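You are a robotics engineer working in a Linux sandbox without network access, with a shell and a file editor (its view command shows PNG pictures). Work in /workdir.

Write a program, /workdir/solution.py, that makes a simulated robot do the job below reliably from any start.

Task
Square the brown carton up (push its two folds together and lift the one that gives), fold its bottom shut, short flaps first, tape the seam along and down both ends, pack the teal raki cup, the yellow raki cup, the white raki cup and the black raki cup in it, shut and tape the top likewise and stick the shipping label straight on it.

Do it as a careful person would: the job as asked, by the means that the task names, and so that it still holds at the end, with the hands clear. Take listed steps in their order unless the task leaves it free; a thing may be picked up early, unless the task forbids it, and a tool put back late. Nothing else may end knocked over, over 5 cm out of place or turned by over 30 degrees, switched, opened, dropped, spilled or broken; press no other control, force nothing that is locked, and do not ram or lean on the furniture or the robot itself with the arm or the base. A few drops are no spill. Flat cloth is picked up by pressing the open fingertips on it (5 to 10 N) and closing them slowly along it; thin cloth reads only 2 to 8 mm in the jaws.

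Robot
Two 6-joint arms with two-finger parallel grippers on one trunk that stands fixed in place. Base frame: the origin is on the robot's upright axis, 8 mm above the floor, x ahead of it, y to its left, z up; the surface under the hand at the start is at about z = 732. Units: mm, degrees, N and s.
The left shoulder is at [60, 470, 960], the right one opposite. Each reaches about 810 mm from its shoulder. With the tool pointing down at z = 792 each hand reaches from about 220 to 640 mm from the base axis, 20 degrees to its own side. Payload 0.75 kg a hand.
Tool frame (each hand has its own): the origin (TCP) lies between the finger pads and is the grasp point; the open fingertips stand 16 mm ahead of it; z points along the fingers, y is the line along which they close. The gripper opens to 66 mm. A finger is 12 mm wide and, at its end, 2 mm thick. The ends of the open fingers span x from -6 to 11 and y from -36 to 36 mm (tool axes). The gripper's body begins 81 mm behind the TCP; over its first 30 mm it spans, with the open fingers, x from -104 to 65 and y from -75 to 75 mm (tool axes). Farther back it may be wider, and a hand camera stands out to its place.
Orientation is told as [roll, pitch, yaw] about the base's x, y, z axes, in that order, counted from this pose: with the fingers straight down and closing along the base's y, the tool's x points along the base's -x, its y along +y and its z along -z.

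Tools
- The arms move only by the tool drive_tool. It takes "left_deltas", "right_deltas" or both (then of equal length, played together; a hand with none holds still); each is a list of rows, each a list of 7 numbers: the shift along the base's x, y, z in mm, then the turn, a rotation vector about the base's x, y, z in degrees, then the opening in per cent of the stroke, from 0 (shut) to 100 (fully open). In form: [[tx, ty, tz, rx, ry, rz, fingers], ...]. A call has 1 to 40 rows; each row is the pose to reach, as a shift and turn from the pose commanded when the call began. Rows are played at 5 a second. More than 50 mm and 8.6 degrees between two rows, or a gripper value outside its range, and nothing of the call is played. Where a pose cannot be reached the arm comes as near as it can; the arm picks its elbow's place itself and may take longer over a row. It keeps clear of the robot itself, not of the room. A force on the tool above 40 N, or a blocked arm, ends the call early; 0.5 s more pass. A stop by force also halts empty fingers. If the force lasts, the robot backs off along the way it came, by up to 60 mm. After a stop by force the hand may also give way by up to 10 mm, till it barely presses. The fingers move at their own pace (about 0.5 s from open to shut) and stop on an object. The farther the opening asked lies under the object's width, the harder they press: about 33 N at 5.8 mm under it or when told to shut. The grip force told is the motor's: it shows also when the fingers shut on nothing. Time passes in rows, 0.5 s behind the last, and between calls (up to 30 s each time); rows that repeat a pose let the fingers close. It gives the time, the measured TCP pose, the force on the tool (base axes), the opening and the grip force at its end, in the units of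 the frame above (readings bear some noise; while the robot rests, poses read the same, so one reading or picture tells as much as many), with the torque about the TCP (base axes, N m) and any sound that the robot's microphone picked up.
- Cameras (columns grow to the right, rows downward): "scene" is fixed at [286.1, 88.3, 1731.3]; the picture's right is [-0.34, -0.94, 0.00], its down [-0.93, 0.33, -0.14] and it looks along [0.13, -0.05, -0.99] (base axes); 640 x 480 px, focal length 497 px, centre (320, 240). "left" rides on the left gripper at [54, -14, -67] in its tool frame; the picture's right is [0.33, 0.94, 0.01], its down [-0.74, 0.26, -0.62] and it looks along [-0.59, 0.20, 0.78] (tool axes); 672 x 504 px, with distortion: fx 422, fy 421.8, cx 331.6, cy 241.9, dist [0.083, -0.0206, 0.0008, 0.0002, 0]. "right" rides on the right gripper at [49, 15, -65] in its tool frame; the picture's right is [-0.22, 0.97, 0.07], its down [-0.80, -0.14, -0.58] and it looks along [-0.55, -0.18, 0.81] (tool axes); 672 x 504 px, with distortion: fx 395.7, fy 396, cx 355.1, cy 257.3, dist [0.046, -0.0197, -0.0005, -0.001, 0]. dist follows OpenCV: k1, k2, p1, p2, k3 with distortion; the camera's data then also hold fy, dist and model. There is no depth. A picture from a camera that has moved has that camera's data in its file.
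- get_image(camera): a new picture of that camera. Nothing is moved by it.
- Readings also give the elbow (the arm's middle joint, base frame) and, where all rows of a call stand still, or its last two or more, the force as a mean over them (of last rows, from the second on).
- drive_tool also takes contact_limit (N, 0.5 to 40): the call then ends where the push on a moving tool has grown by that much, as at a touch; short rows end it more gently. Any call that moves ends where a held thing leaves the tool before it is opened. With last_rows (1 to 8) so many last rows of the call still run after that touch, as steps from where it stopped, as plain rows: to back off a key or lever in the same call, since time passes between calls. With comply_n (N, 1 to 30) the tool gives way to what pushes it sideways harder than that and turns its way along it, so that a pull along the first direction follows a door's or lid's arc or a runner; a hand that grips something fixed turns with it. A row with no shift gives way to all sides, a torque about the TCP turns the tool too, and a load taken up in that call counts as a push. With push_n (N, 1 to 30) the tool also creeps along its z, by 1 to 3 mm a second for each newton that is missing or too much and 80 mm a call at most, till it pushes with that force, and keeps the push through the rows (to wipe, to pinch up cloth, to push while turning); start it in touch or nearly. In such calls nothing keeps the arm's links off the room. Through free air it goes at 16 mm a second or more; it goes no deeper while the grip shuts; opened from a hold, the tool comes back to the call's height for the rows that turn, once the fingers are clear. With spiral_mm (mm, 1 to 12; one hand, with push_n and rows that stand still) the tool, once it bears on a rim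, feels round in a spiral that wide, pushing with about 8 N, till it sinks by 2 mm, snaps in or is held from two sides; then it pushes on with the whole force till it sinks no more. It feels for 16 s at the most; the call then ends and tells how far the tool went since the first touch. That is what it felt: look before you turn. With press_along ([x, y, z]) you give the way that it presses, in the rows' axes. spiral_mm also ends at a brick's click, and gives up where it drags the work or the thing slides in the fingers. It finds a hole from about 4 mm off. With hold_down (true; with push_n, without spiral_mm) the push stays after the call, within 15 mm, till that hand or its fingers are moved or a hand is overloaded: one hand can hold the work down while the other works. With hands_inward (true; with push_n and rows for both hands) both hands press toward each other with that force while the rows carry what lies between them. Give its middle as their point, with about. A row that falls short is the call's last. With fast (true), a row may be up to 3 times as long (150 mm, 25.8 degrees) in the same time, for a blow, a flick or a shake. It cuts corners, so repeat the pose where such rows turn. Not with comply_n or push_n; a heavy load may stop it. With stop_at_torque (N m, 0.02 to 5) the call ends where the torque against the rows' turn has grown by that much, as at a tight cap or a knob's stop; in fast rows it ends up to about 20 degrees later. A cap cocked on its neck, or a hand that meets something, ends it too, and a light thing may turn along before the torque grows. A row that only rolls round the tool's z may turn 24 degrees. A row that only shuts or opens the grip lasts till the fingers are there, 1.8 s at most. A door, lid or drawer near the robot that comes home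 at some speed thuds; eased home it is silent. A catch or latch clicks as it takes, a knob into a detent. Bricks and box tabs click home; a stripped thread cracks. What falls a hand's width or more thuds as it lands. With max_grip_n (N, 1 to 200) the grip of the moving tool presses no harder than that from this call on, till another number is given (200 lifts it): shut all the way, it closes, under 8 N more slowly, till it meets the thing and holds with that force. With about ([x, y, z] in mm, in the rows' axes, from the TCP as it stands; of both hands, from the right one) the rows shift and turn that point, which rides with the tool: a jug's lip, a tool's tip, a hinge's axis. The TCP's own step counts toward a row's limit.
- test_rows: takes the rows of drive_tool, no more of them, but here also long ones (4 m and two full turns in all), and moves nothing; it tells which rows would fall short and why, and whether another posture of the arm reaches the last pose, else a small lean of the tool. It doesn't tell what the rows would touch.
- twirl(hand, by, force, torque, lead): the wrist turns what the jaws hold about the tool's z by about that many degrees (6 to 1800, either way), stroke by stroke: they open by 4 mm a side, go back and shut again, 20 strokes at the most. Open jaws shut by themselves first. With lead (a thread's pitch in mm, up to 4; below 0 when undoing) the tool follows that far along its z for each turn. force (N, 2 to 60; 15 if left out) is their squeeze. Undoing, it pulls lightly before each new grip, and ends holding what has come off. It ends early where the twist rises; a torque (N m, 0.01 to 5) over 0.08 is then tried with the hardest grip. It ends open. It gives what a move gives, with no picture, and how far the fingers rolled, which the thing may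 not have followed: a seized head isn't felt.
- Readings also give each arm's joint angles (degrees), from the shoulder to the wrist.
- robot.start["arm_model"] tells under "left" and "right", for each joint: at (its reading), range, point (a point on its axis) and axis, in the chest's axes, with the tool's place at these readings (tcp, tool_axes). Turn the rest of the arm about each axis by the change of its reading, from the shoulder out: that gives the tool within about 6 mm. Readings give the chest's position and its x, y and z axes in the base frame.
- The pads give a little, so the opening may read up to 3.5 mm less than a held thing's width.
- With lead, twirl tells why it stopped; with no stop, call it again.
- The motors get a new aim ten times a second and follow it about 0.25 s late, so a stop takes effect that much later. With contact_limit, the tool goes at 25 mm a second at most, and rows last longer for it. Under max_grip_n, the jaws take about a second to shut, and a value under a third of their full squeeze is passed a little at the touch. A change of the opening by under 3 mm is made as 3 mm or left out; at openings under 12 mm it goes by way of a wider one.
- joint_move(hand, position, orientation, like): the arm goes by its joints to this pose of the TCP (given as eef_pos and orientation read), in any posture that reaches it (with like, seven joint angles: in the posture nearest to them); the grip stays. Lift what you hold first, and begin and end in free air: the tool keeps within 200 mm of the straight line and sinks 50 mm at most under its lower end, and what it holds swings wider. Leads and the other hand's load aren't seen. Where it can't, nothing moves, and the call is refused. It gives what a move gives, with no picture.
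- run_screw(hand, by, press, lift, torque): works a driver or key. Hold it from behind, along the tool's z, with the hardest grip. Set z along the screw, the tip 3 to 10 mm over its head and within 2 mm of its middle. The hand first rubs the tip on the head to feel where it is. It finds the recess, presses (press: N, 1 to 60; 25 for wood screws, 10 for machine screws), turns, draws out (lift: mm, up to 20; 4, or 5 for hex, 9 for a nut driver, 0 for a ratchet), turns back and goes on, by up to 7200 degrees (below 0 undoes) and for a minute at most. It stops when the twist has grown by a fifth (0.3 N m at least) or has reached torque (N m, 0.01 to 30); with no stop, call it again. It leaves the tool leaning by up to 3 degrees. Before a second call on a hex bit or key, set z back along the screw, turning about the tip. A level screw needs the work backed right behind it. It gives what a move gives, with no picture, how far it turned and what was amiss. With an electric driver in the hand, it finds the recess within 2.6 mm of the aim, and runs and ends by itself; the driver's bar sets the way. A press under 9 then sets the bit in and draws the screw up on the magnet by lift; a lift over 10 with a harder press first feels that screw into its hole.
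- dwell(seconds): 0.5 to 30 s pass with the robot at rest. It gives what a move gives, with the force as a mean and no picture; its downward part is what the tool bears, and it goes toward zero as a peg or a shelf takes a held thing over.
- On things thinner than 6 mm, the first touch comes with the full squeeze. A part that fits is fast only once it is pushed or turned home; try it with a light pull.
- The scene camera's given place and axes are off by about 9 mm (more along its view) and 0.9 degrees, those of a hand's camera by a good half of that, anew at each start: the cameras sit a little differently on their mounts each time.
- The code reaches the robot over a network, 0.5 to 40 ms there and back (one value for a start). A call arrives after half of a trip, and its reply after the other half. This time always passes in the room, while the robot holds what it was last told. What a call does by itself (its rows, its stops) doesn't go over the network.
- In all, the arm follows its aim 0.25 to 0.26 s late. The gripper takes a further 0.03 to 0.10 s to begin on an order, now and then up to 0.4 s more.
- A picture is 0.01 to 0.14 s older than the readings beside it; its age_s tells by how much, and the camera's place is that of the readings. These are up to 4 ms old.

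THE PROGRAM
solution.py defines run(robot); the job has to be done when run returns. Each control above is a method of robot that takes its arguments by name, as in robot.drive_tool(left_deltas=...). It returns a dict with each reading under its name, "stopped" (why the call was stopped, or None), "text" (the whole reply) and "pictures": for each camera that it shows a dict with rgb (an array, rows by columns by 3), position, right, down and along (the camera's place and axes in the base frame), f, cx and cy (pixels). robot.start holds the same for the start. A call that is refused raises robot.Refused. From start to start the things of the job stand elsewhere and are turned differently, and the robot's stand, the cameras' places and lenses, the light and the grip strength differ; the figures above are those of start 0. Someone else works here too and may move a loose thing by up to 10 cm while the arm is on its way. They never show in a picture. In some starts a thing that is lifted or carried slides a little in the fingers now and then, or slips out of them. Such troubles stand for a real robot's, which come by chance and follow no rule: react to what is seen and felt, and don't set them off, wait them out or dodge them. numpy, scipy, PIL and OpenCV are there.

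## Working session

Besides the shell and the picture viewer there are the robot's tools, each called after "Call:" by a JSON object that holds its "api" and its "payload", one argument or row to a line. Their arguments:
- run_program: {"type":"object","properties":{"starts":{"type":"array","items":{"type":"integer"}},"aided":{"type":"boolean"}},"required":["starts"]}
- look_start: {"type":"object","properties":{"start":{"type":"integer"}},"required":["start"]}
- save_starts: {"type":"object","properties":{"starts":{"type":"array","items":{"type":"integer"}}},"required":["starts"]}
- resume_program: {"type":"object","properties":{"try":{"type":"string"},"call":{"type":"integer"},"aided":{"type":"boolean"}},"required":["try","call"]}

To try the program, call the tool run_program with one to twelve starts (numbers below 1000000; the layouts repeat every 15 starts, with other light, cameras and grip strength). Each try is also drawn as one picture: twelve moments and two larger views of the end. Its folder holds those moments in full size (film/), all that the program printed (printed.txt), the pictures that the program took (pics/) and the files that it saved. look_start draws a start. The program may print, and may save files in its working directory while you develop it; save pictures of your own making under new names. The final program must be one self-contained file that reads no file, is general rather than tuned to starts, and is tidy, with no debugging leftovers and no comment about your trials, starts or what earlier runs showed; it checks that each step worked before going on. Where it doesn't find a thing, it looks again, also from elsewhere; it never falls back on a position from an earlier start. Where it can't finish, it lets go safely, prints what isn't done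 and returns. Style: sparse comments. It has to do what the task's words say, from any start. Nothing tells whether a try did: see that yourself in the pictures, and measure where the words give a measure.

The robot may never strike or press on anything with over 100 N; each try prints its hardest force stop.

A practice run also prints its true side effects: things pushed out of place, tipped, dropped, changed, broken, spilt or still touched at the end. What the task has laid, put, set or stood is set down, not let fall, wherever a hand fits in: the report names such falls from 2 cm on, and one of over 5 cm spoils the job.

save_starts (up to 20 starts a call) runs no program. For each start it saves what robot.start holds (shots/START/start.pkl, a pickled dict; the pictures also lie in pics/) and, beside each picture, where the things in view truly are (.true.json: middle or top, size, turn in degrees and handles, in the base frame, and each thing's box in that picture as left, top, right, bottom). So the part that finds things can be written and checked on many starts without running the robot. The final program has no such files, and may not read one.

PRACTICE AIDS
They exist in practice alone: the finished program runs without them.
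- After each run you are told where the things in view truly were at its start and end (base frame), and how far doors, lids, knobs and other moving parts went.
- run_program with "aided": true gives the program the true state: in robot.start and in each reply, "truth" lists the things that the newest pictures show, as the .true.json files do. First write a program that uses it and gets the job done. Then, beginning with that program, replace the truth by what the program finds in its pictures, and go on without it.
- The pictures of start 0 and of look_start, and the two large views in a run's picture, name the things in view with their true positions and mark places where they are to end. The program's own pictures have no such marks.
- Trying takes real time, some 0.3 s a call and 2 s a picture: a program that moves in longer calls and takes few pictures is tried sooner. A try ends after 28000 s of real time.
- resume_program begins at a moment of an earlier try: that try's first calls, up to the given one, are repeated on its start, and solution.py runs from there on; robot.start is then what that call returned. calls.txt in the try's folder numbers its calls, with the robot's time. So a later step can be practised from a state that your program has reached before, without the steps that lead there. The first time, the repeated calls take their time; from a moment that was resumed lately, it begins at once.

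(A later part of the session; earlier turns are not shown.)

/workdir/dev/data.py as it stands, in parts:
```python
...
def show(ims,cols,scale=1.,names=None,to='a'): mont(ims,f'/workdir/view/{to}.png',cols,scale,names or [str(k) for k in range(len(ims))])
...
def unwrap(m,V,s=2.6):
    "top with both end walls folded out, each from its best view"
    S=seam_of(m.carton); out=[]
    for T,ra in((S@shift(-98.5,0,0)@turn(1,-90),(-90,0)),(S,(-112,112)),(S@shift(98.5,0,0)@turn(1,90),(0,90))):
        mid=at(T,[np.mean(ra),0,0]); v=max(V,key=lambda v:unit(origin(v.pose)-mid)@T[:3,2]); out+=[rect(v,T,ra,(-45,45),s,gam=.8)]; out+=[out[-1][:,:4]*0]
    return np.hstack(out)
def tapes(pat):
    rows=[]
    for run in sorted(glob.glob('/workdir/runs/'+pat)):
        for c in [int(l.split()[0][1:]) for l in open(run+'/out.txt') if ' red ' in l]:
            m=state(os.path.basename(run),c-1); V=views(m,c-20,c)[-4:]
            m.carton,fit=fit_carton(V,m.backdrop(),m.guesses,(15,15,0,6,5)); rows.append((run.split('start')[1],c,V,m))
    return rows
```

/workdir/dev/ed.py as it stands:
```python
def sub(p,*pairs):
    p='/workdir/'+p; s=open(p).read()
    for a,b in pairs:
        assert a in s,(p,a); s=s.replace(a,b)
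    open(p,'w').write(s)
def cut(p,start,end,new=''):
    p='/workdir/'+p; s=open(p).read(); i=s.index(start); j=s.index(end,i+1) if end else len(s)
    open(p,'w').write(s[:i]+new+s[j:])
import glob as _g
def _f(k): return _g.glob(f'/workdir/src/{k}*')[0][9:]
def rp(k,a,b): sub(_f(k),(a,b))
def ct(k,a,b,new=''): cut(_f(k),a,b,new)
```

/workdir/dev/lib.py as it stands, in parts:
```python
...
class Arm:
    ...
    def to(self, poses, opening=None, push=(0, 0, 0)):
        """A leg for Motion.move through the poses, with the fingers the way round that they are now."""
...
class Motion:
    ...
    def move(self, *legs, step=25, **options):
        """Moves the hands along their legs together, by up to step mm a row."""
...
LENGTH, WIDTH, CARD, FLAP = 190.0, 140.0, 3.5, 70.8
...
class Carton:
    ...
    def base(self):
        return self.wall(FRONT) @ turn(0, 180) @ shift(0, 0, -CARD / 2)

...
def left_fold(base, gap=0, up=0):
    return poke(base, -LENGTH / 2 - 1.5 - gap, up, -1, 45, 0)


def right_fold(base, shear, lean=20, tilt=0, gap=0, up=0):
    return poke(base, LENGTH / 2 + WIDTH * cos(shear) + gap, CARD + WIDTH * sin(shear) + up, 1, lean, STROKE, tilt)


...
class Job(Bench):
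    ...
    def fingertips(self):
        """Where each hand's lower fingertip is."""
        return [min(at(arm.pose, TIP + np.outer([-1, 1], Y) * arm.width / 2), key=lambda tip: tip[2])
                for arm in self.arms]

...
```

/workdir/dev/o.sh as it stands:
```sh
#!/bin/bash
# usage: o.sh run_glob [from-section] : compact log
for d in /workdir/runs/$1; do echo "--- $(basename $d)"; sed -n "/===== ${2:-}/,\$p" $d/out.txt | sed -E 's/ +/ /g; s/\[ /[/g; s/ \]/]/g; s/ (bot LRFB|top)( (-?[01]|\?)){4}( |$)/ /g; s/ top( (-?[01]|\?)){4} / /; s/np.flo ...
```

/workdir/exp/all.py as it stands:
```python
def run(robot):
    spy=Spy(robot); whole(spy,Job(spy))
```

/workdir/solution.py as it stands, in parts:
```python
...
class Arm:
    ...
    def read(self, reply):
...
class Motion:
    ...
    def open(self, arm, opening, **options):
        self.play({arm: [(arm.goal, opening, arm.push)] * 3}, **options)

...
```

```bash
cd /workdir; dev/o.sh 116_start109 square | sed -n 1,48p | cut -c1-220; sed -n 238,246p runs/116_start109/calls.txt | cut -c1-200
```

```text
--- 116_start109
#113 ===== square t 225.1
#113 squaring [367.5 151.6 -86.9] -7.67123023119931 ((6.008650404274473), array([425., 100., -118]))
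#117 spot teal 1 [318 -242 732][0 0 0] 0.39 [-0.3 -2.3 0.3 0]
#119 grasp teal cup right 4.7
#130 spot black 1 [440 -175 732][0 0 0] 0.37 [0 -0.6 0.3 0]
#132 grasp black cup right 5.0
#142 spot white 1 [567 -105 732][0 0 0] 0.36 [0.5 -1.2 0.3 0]
#144 grasp white cup right 4.0
#154 spot gun 1 [323 350 761][0 0 14] 0.2 [-0.8 1.3 0.3 -0.4]
#160 spot gun 2 [323 351 761][0 0 14] 0.49 [-1 1.8 0.3 -0.4]
#163 grasp tape gun left 21.6
#164 >> heard: thud | stopped in row 23 (left hand): the held thing left the tool; the commanded pose is now the measured one
#164 RETRY stopped in row 23 (left hand): the held thing left the tool; the commanded pose is now the measured one ['set_up1923', 'square1862', 'make_room1605', 'park_gun1735', 'take_gun1747', 'move439', 'play425']
#181 carton [371 81 738][90 0 -87] 2 [0 0 0 0] 0.97 off[-0.8 -0.2 -0 0 -0 -0] true 2 [0 -0 0 0]
#189 spot gun 2 [292 357 761][0 0 -15] 0.38 [0.1 1 0.3 0.3]
#189 squaring [366.8 151.3 -86.9] -7.562839623593852 ((3.1439081364623003), array([425., 160., -118]))
#193 spot gun 1 [299 354 761][0 0 165] 0.17 [7 -2.1 0.3 -179.8]
#200 spot gun 2 [293 356 761][0 0 -15] 0.46 [0.4 0.3 0.3 0.5]
#203 grasp tape gun left 21.6
#210 laid 0 [-0.6 0.1 -2.9]
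#212 drag [366.8 151.3 -86.9] [425 160 -118] [-60 0 9 200 0 9] 8 8
#218 dragged wall 2 2 178 [425 162 735][0 2 -117] L e[3 2 3] F[-5 3 10] w0 R e[4 4 1] F[-2 -9 21] w0
#235 carton [398 99 738][90 0 -118] 2 [0 0 0 0] 0.98 off[-0.6 -0.5 0.1 0 -0 -0.2] true 2 [-0 0 0 0]
#241 close in 0.98
#243 >> stopped in row 10 (right hand): the force on the tool passed its limit at 42 N (the readings are from after the stop); the commanded pose is now the measured one
#243 RETRY stopped in row 10 (right hand): the force on the tool passed its limit at 42 N (the readings are from after the stop); the commanded pose is now the measured one ['set_up1923', 'square1867', '<genexpr>1867', '
#267 carton [398 99 738][90 0 -118] 2 [0 0 0 0] 0.98 off[-0.6 -0.3 0.1 0 0.6 -0.2] true 2 [-0 0 0 0]
#267 squaring [431.1 160.4 -118] 7 ((7.0), array([431.1, 160.4, -118]))
#273 close in 0.98
#285 crack [9.9 -0.5 11.6 331.9 7.2] 25.1
#286 squeezed 32 wall ? 33 147 [418 149 732][0 0 -118] L e[0 -1 0] F[6 8 -1] w0 R e[-1 1 0] F[-3 -4 3] w66
#287 squeezed 42 wall ? 44 136 [413 139 733][0 0 -118] L e[0 -2 1] F[6 5 -2] w0 R e[-2 1 2] F[-1 -3 1] w66
#288 squeezed 56 wall ? 58 122 [408 125 732][0 0 -118] L e[-1 -4 0] F[5 3 -3] w0 R e[-1 1 1] F[-1 -1 2] w66
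#289 squeezed 72 wall ? 73 107 [402 114 732][0 0 -118] L e[0 -1 0] F[5 3 -2] w0 R e[0 -1 -1] F[-3 -4 3] w66
#321 carton [409 108 806][90 0 -115] 93 [0 0 0 0] 0.97 off[0.2 -0.7 0.1 -0.1 -0 0.2] true 92 [0 0 0 0]
#326 close in 0.9
#328 grasp carton's flap left 11.2
#331 down wall 87 87 93 bot LRFB 0 0 0 -2 [313 95 848][-88 0 -100] L e[2 0 3] F[1 0 3] w2
#349 carton [391 81 849][0 0 -97] 87 [0 0 0 0] 0.93 off[1.6 -1.9 0.5 -0 0 0.5] true 87 [0.4 0 -6.5 0]
#349 ===== shut t 756.9
#356 close in 0.93
#379 carton [394 81 849][0 0 -98] 87 [0 56 0 56] 0.94 off[1.3 -1 0.5 -0 -0.1 0.4] true 87 [0.4 55.3 -6.5 54.1]
#385 close in 0.93
#390 span wall 88 88 92 bot LRFB 100 102 0 -7 top ? ? 2 0 [317 101 848][-90 0 -99] L e[2 2 -3] F[1 -1 5] w66 R e[-1 1 -1] F[1 2 0] w60
#393 grasp long flap right 2.5
#400 grasp long flap left 2.5
#402 turned wall 90 90 90 bot LRFB 86 86 42 42 [341 136 848][-90 0 -134] L e[-2 0 1] F[-5 2 3] w2 R e[0 -1 0] F[0 -1 4] w2
238 512.5 s dwell
239 512.5 s get_image
240 513.6 s dwell
241 513.6 s get_image
242 515.8 s drive_tool
243 518.1 s drive_tool
244 518.1 s get_image
245 518.9 s drive_tool
246 521.2 s drive_tool
```

```bash
cd /workdir && ./p <<'E'
R=tapes('116_*'); show([unwrap(m,V) for s,c,V,m in R],2,.7,[f'{s} {c}' for s,c,V,m in R])
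E
```

```text
(no output)
```

View /workdir/view/a.png

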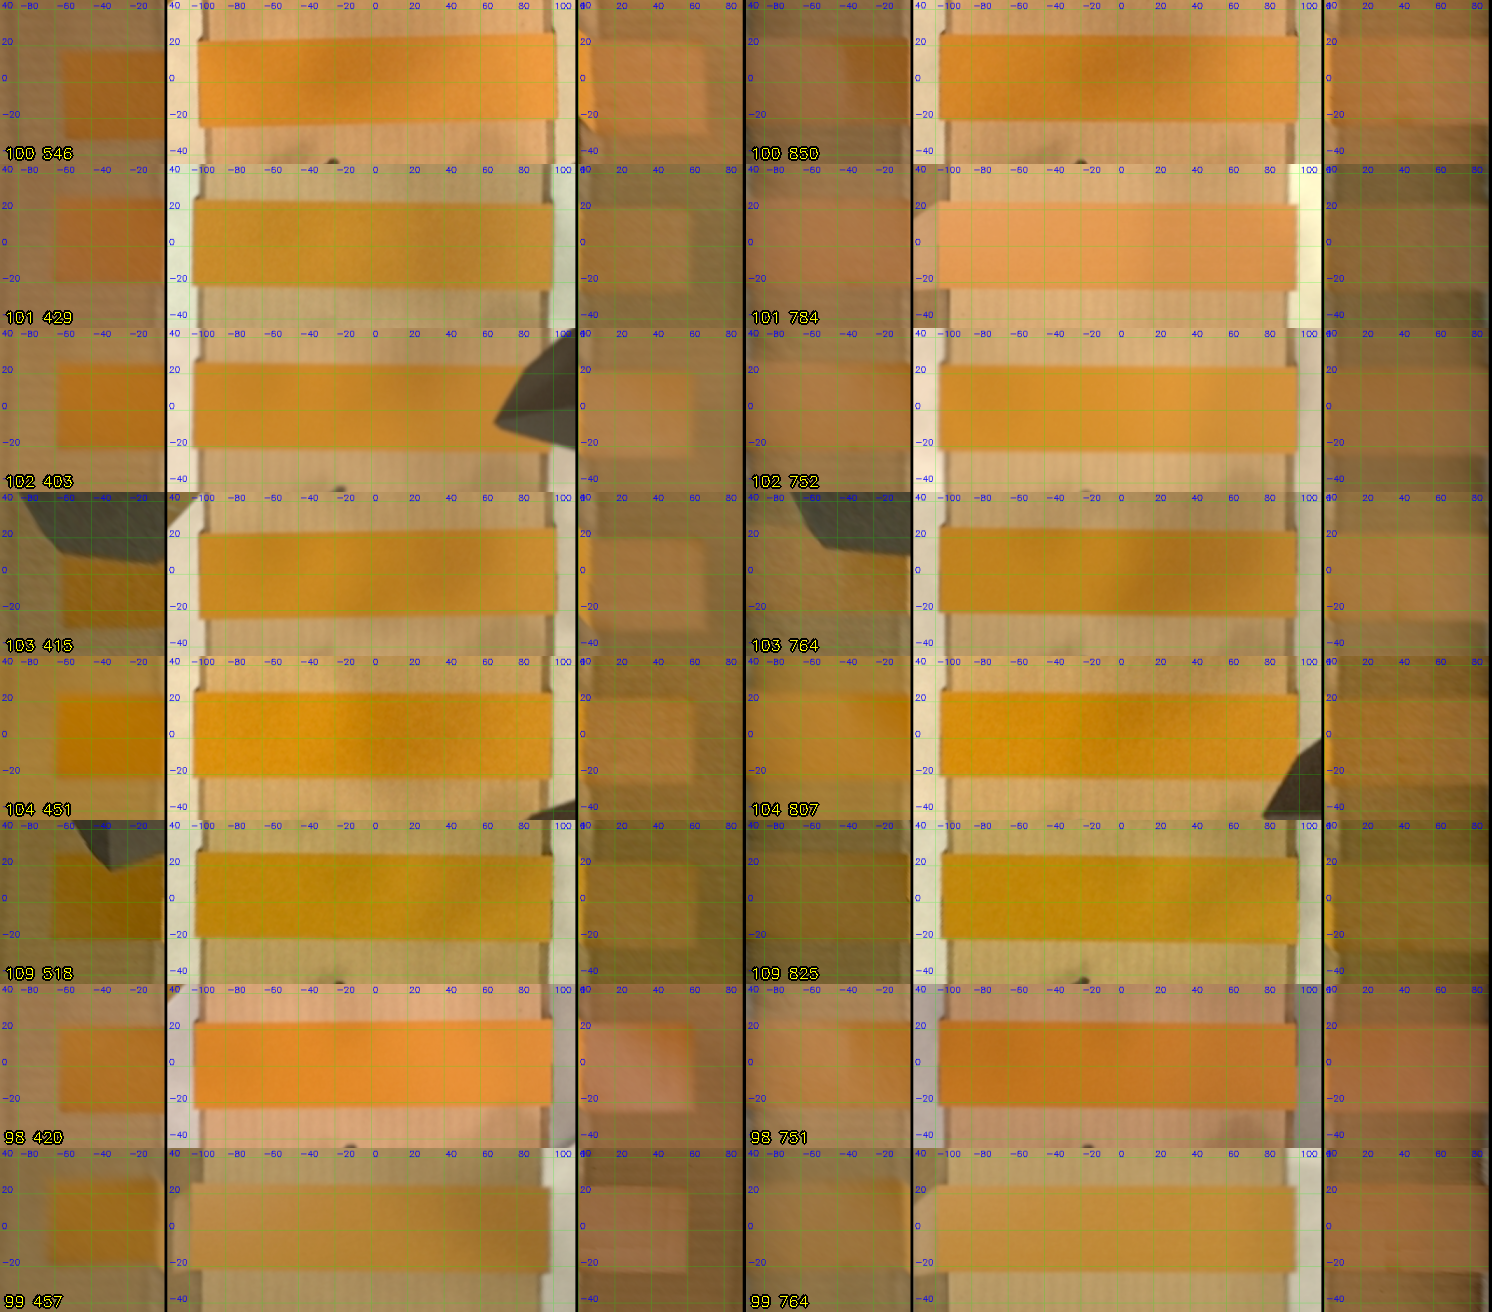

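```bash
cd /workdir && grep -h -E '^#[0-9]+ crack' runs/{099,103,105,106,116}_*/out.txt | sed -E 's/ +/ /g; s/\[ /[/' | awk '{print $3,$4,$NF}' | tr -d '[' | tr '\n' '|'
```

```text
9.6 0.4 25.1|8.2 -1.1 2.0|8.7 -0.3 25.2|8.7 0.2 24.4|8.5 -0.3 25.2|11.7 -0.4 24.6|9.2 -0.1 25.6|7. 0.3 24.6|7.7 0.1 24.0|8.9 0.2 24.6|7.9 -0.6 24.6|8.2 -0.2 24.2|6.8 -0.1 24.2|9. -1.1 23.8|7.4 0.2 25.3|6.9 -0.3 23.9|9.9 -0.6 24.2|11.2 0.2 24.3|7.5 0.4 24.7|8.8 0.2 27.4|7.3 -0.8 25.3|9. 0.1 24.7|10.4 0. 25.4|6.2 0. 24.2|8. -0.6 23.9|8.5 0.2 25.3|8.2 -0.6 25.0|9.6 0.3 24.7|11.5 -1. 24.3|9.5 0.1 24.9|8.4 -0.4 24.3|9.9 -0.5 25.1|9.7 0.3 26.0|6.8 -0.6 24.3|
```

```bash
cd /workdir && python - <<'E'
import sys; sys.path.insert(0,'dev')
from ed import *
rp('80',"""        self.move(left.to(left_fold(base, 18, -2), push=-2 * Z), right.to(right_fold(base, 0, up=-7), push=-2 * Z), step=2)
        wanted = self.fingertips()[1][2] + height
        up, miss = wanted - base[2, 3] - 12, 0
""","""        felt = CARD
        for _ in range(3):
            self.move(left.to(left_fold(base, 18, -2), push=-2 * Z),
                      right.to(right_fold(base, 0, up=felt - 7), push=-2 * Z), step=2)
            felt = self.fingertips()[1][2] - base[2, 3]
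        wanted = base[2, 3] + felt + height
        up, miss = felt + height - 12, 0
""")
E
python dev/build.py exp/all.py; cd dev; (python sim.py 'range(0,4)' > /tmp/s1.txt 2>&1 & python sim.py 'range(10,14)' > /tmp/s2.txt 2>&1; wait); cat d.sh; ./d.sh; cat ../src/35_calibration.py; cat build.py
```

```text
#!/bin/bash
# digest of dry runs
cat ${@:-/tmp/s1.txt /tmp/s2.txt} | python3 -c "
import sys,re
b=[];n=0
for l in sys.stdin:
    l=re.sub(r' +',' ',l.strip())
    if l.startswith('layout'):
        n+=1
        if b: print(' '.join(l.split()[1:3]),' ; '.join(b)[:420])
        b=[]
    else:
        l=re.sub(r'^\d+ ','',l).replace(\"'\",'').replace(', reach502, choose29, choose396','').replace('hand has no room to work','room'); l=re.sub(r'(?<=[a-z>_]{4})\d{2,}','',l).replace(', reach, choose, choose','')
        if l.startswith('FAILED'): l='FAILED'
        if l not in b: b.append(l)
print(n,'runs')"
10 10 tight left take_gun/approach/come 49 3sg0
8 runs
# ------------------------------------------------------------- calibration

REST = vec(-10, -35, 125, 0, 70, 0)
# Postures with widely differing joint angles from which the hand cameras see the table and the leaflet.
SURVEY = {
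    "left": [[-17, 26, 120, 93, 88, -29], [36, 26, 94, 128, -28, -90], [35, 36, 55, -18, 79, -70],
             [-37, -45, 162, -74, -56, -123], [29, 28, 63, -161, -41, -73], [23, -3, 143, -62, -31, 101],
             [48, 0, 132, -78, 28, 24], [41, 56, 26, -30, 80, 78], [71, 33, 95, -58, 98, 21]],
    "right": [[35, 10, 132, 118, 55, -70], [68, 55, 44, 150, -31, -90], [60, 45, 55, 134, -60, 101],
              [54, 44, 56, 102, -36, 91], [43, 42, 47, 39, 41, 105], [51, 49, 50, -17, 32, 75],
              [76, 36, 84, -69, 74, 28], [41, 23, 124, -14, -61, 140], [13, 20, 68, -119, -79, -131]]}
# Usual errors of an arm's joints, base and camera.
ARM_DOUBT = vec(1, 0.6, 0.6, 3, 1.5, 2.5, 5, 3, 1.5, 5, 3, 5, 0.4, 0.4, 0.4)


def features(view):
    grey = cv2.cvtColor(view.rgb, cv2.COLOR_RGB2GRAY)
    finder = cv2.SIFT_create(1200, 4, 0.025, 10, 1.4, enable_precise_upscale=True)
    dark = ndimage.binary_dilation(ndimage.binary_opening(grey < 80, iterations=4), iterations=4)
    points, looks = finder.detectAndCompute(grey, np.uint8(~dark))
    small = [i for i, p in enumerate(points) if p.size < 12]
    if len(small) < 10:
        return None
    return view.bearings([points[i].pt for i in small]), np.sqrt(looks[small] / looks[small].sum(1, keepdims=True))


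def ray_miss(a, b, baseline):
    """The angle by which two rays fail to meet, in about pixels."""
    normal_a, normal_b = np.cross(baseline, a), np.cross(baseline, b)
    return 400 * (normal_a * b).sum(-1) / np.hypot(norm(normal_a), norm(normal_b))


def match(views):
    """Rays that show the same spot: two arrays of view numbers, two of directions in their cameras."""
    found = [features(view) for view in views]
    pairs = []
    for i, j in itertools.combinations([k for k, f in enumerate(found) if f], 2):
        (rays_a, looks_a), (rays_b, looks_b) = found[i], found[j]
        unlike = 1 - looks_a @ looks_b.T
        partner, nearest = unlike.argmin(1), np.partition(unlike, 1, axis=1)
        keep = (nearest[:, 0] < 0.7 * nearest[:, 1]) & (unlike.argmin(0)[partner] == np.arange(len(partner)))
        a, b = rays_a[keep], rays_b[partner[keep]]
        A, B = views[i].pose, views[j].pose
        keep = np.abs(ray_miss(along(A, a), along(B, b), origin(B) - origin(A))) < 60
        if keep.sum() >= 12:
            a, b = a[keep], b[keep]
            agree = cv2.findEssentialMat(a[:, :2] / a[:, 2:], b[:, :2] / b[:, 2:], np.eye(3), cv2.RANSAC, 0.99, 0.003)[1]
            if agree is not None and agree.sum() >= 12:
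                agree = agree.ravel() > 0
                pairs.append((np.full(agree.sum(), i), np.full(agree.sum(), j), a[agree], b[agree]))
    if len(pairs) < 30:
        raise Failed("the cameras show too little to find the arms' errors")
    return [np.concatenate(part) for part in zip(*pairs)]


def calibrate(arms, views):
    """Sets the arms' errors so that all views agree, and each camera's white. Returns the spots seen."""
    i, j, a, b = match(views)
    angles, mounts = np.array([view.q for view in views]), np.array([view.mount for view in views])

    def rays(scaled):
        cameras = np.zeros_like(mounts)
        for arm, errors in zip(arms, scaled.reshape(2, -1) * ARM_DOUBT):
            arm.offsets, arm.base_error, arm.camera_error = np.split(errors, [6, 9])
            own = [view.arm is arm for view in views]
            cameras[own] = arm.camera(angles[own], mounts[own])
        return along(cameras[i], a[:, None])[:, 0], along(cameras[j], b[:, None])[:, 0], origin(cameras)

    def misses(scaled):
        ra, rb, eyes = rays(scaled)
        return ray_miss(ra, rb, eyes[j] - eyes[i])

    scaled = np.zeros(2 * len(ARM_DOUBT))
    for spread in (20, 5, 1.5, 0.5):
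        scaled = least_squares(lambda s: np.r_[np.arcsinh(misses(s) / spread).clip(-3, 3) * 0.4, s], scaled,
                               loss="soft_l1", max_nfev=12).x
    met = np.abs(misses(scaled)) < 0.7
    if met.mean() < 0.5:
        raise Failed("the cameras' views do not agree")
    for arm in arms:
        colours = np.vstack([view.rgb[::8, ::8].reshape(-1, 3) for view in views if view.arm is arm])
        arm.white = np.median(colours[colours.min(1) >= np.percentile(colours.min(1), 55)], 0)
    for view in views:
        view.develop()
    ra, rb, eyes = rays(scaled)
    normal = np.cross(ra, rb)
    depth = (np.cross(eyes[j] - eyes[i], rb) * normal).sum(1) / (normal ** 2).sum(1)
    return (eyes[i] + ra * depth[:, None])[met & (norm(normal) > 0.25) & (depth > 0)]
import sys,glob
parts=[''.join(l for l in open(f) if len(sys.argv)>1 or '# DEV' not in l).strip('\n') for f in sorted(glob.glob('/workdir/src/*.py'))]
if len(sys.argv)>1: parts+=[open('/workdir/dev/hooks.py').read()]+[open(f).read() for f in sys.argv[1:]]
open('/workdir/solution.py','w').write('\n\n\n'.join(parts)+'\n')
open('/workdir/dev/lib.py','w').write('\n\n\n'.join([open(f).read() for f in sorted(glob.glob('/workdir/src/*.py'))]+[open('/workdir/dev/hooks.py').read()]))
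```

```bash
cd /workdir && python dev/build.py && cp solution.py finals/v3.py && python -c "import ast;ast.parse(open('solution.py').read())" && grep -nE "DEV|STATE|\.log\(|rep\(|truth|open\(['\"]" solution.py; python -m pyflakes solution.py 2>&1 | head; wc solution.py; awk 'length>130' solution.py | wc -l
```

```text
1078:        shades = cv2.GaussianBlur(np.log(view.tones + 0.08), (0, 0), 0.7 * reach)
python3.13: No module named pyflakes
  2235  13315 107447 solution.py
2
```

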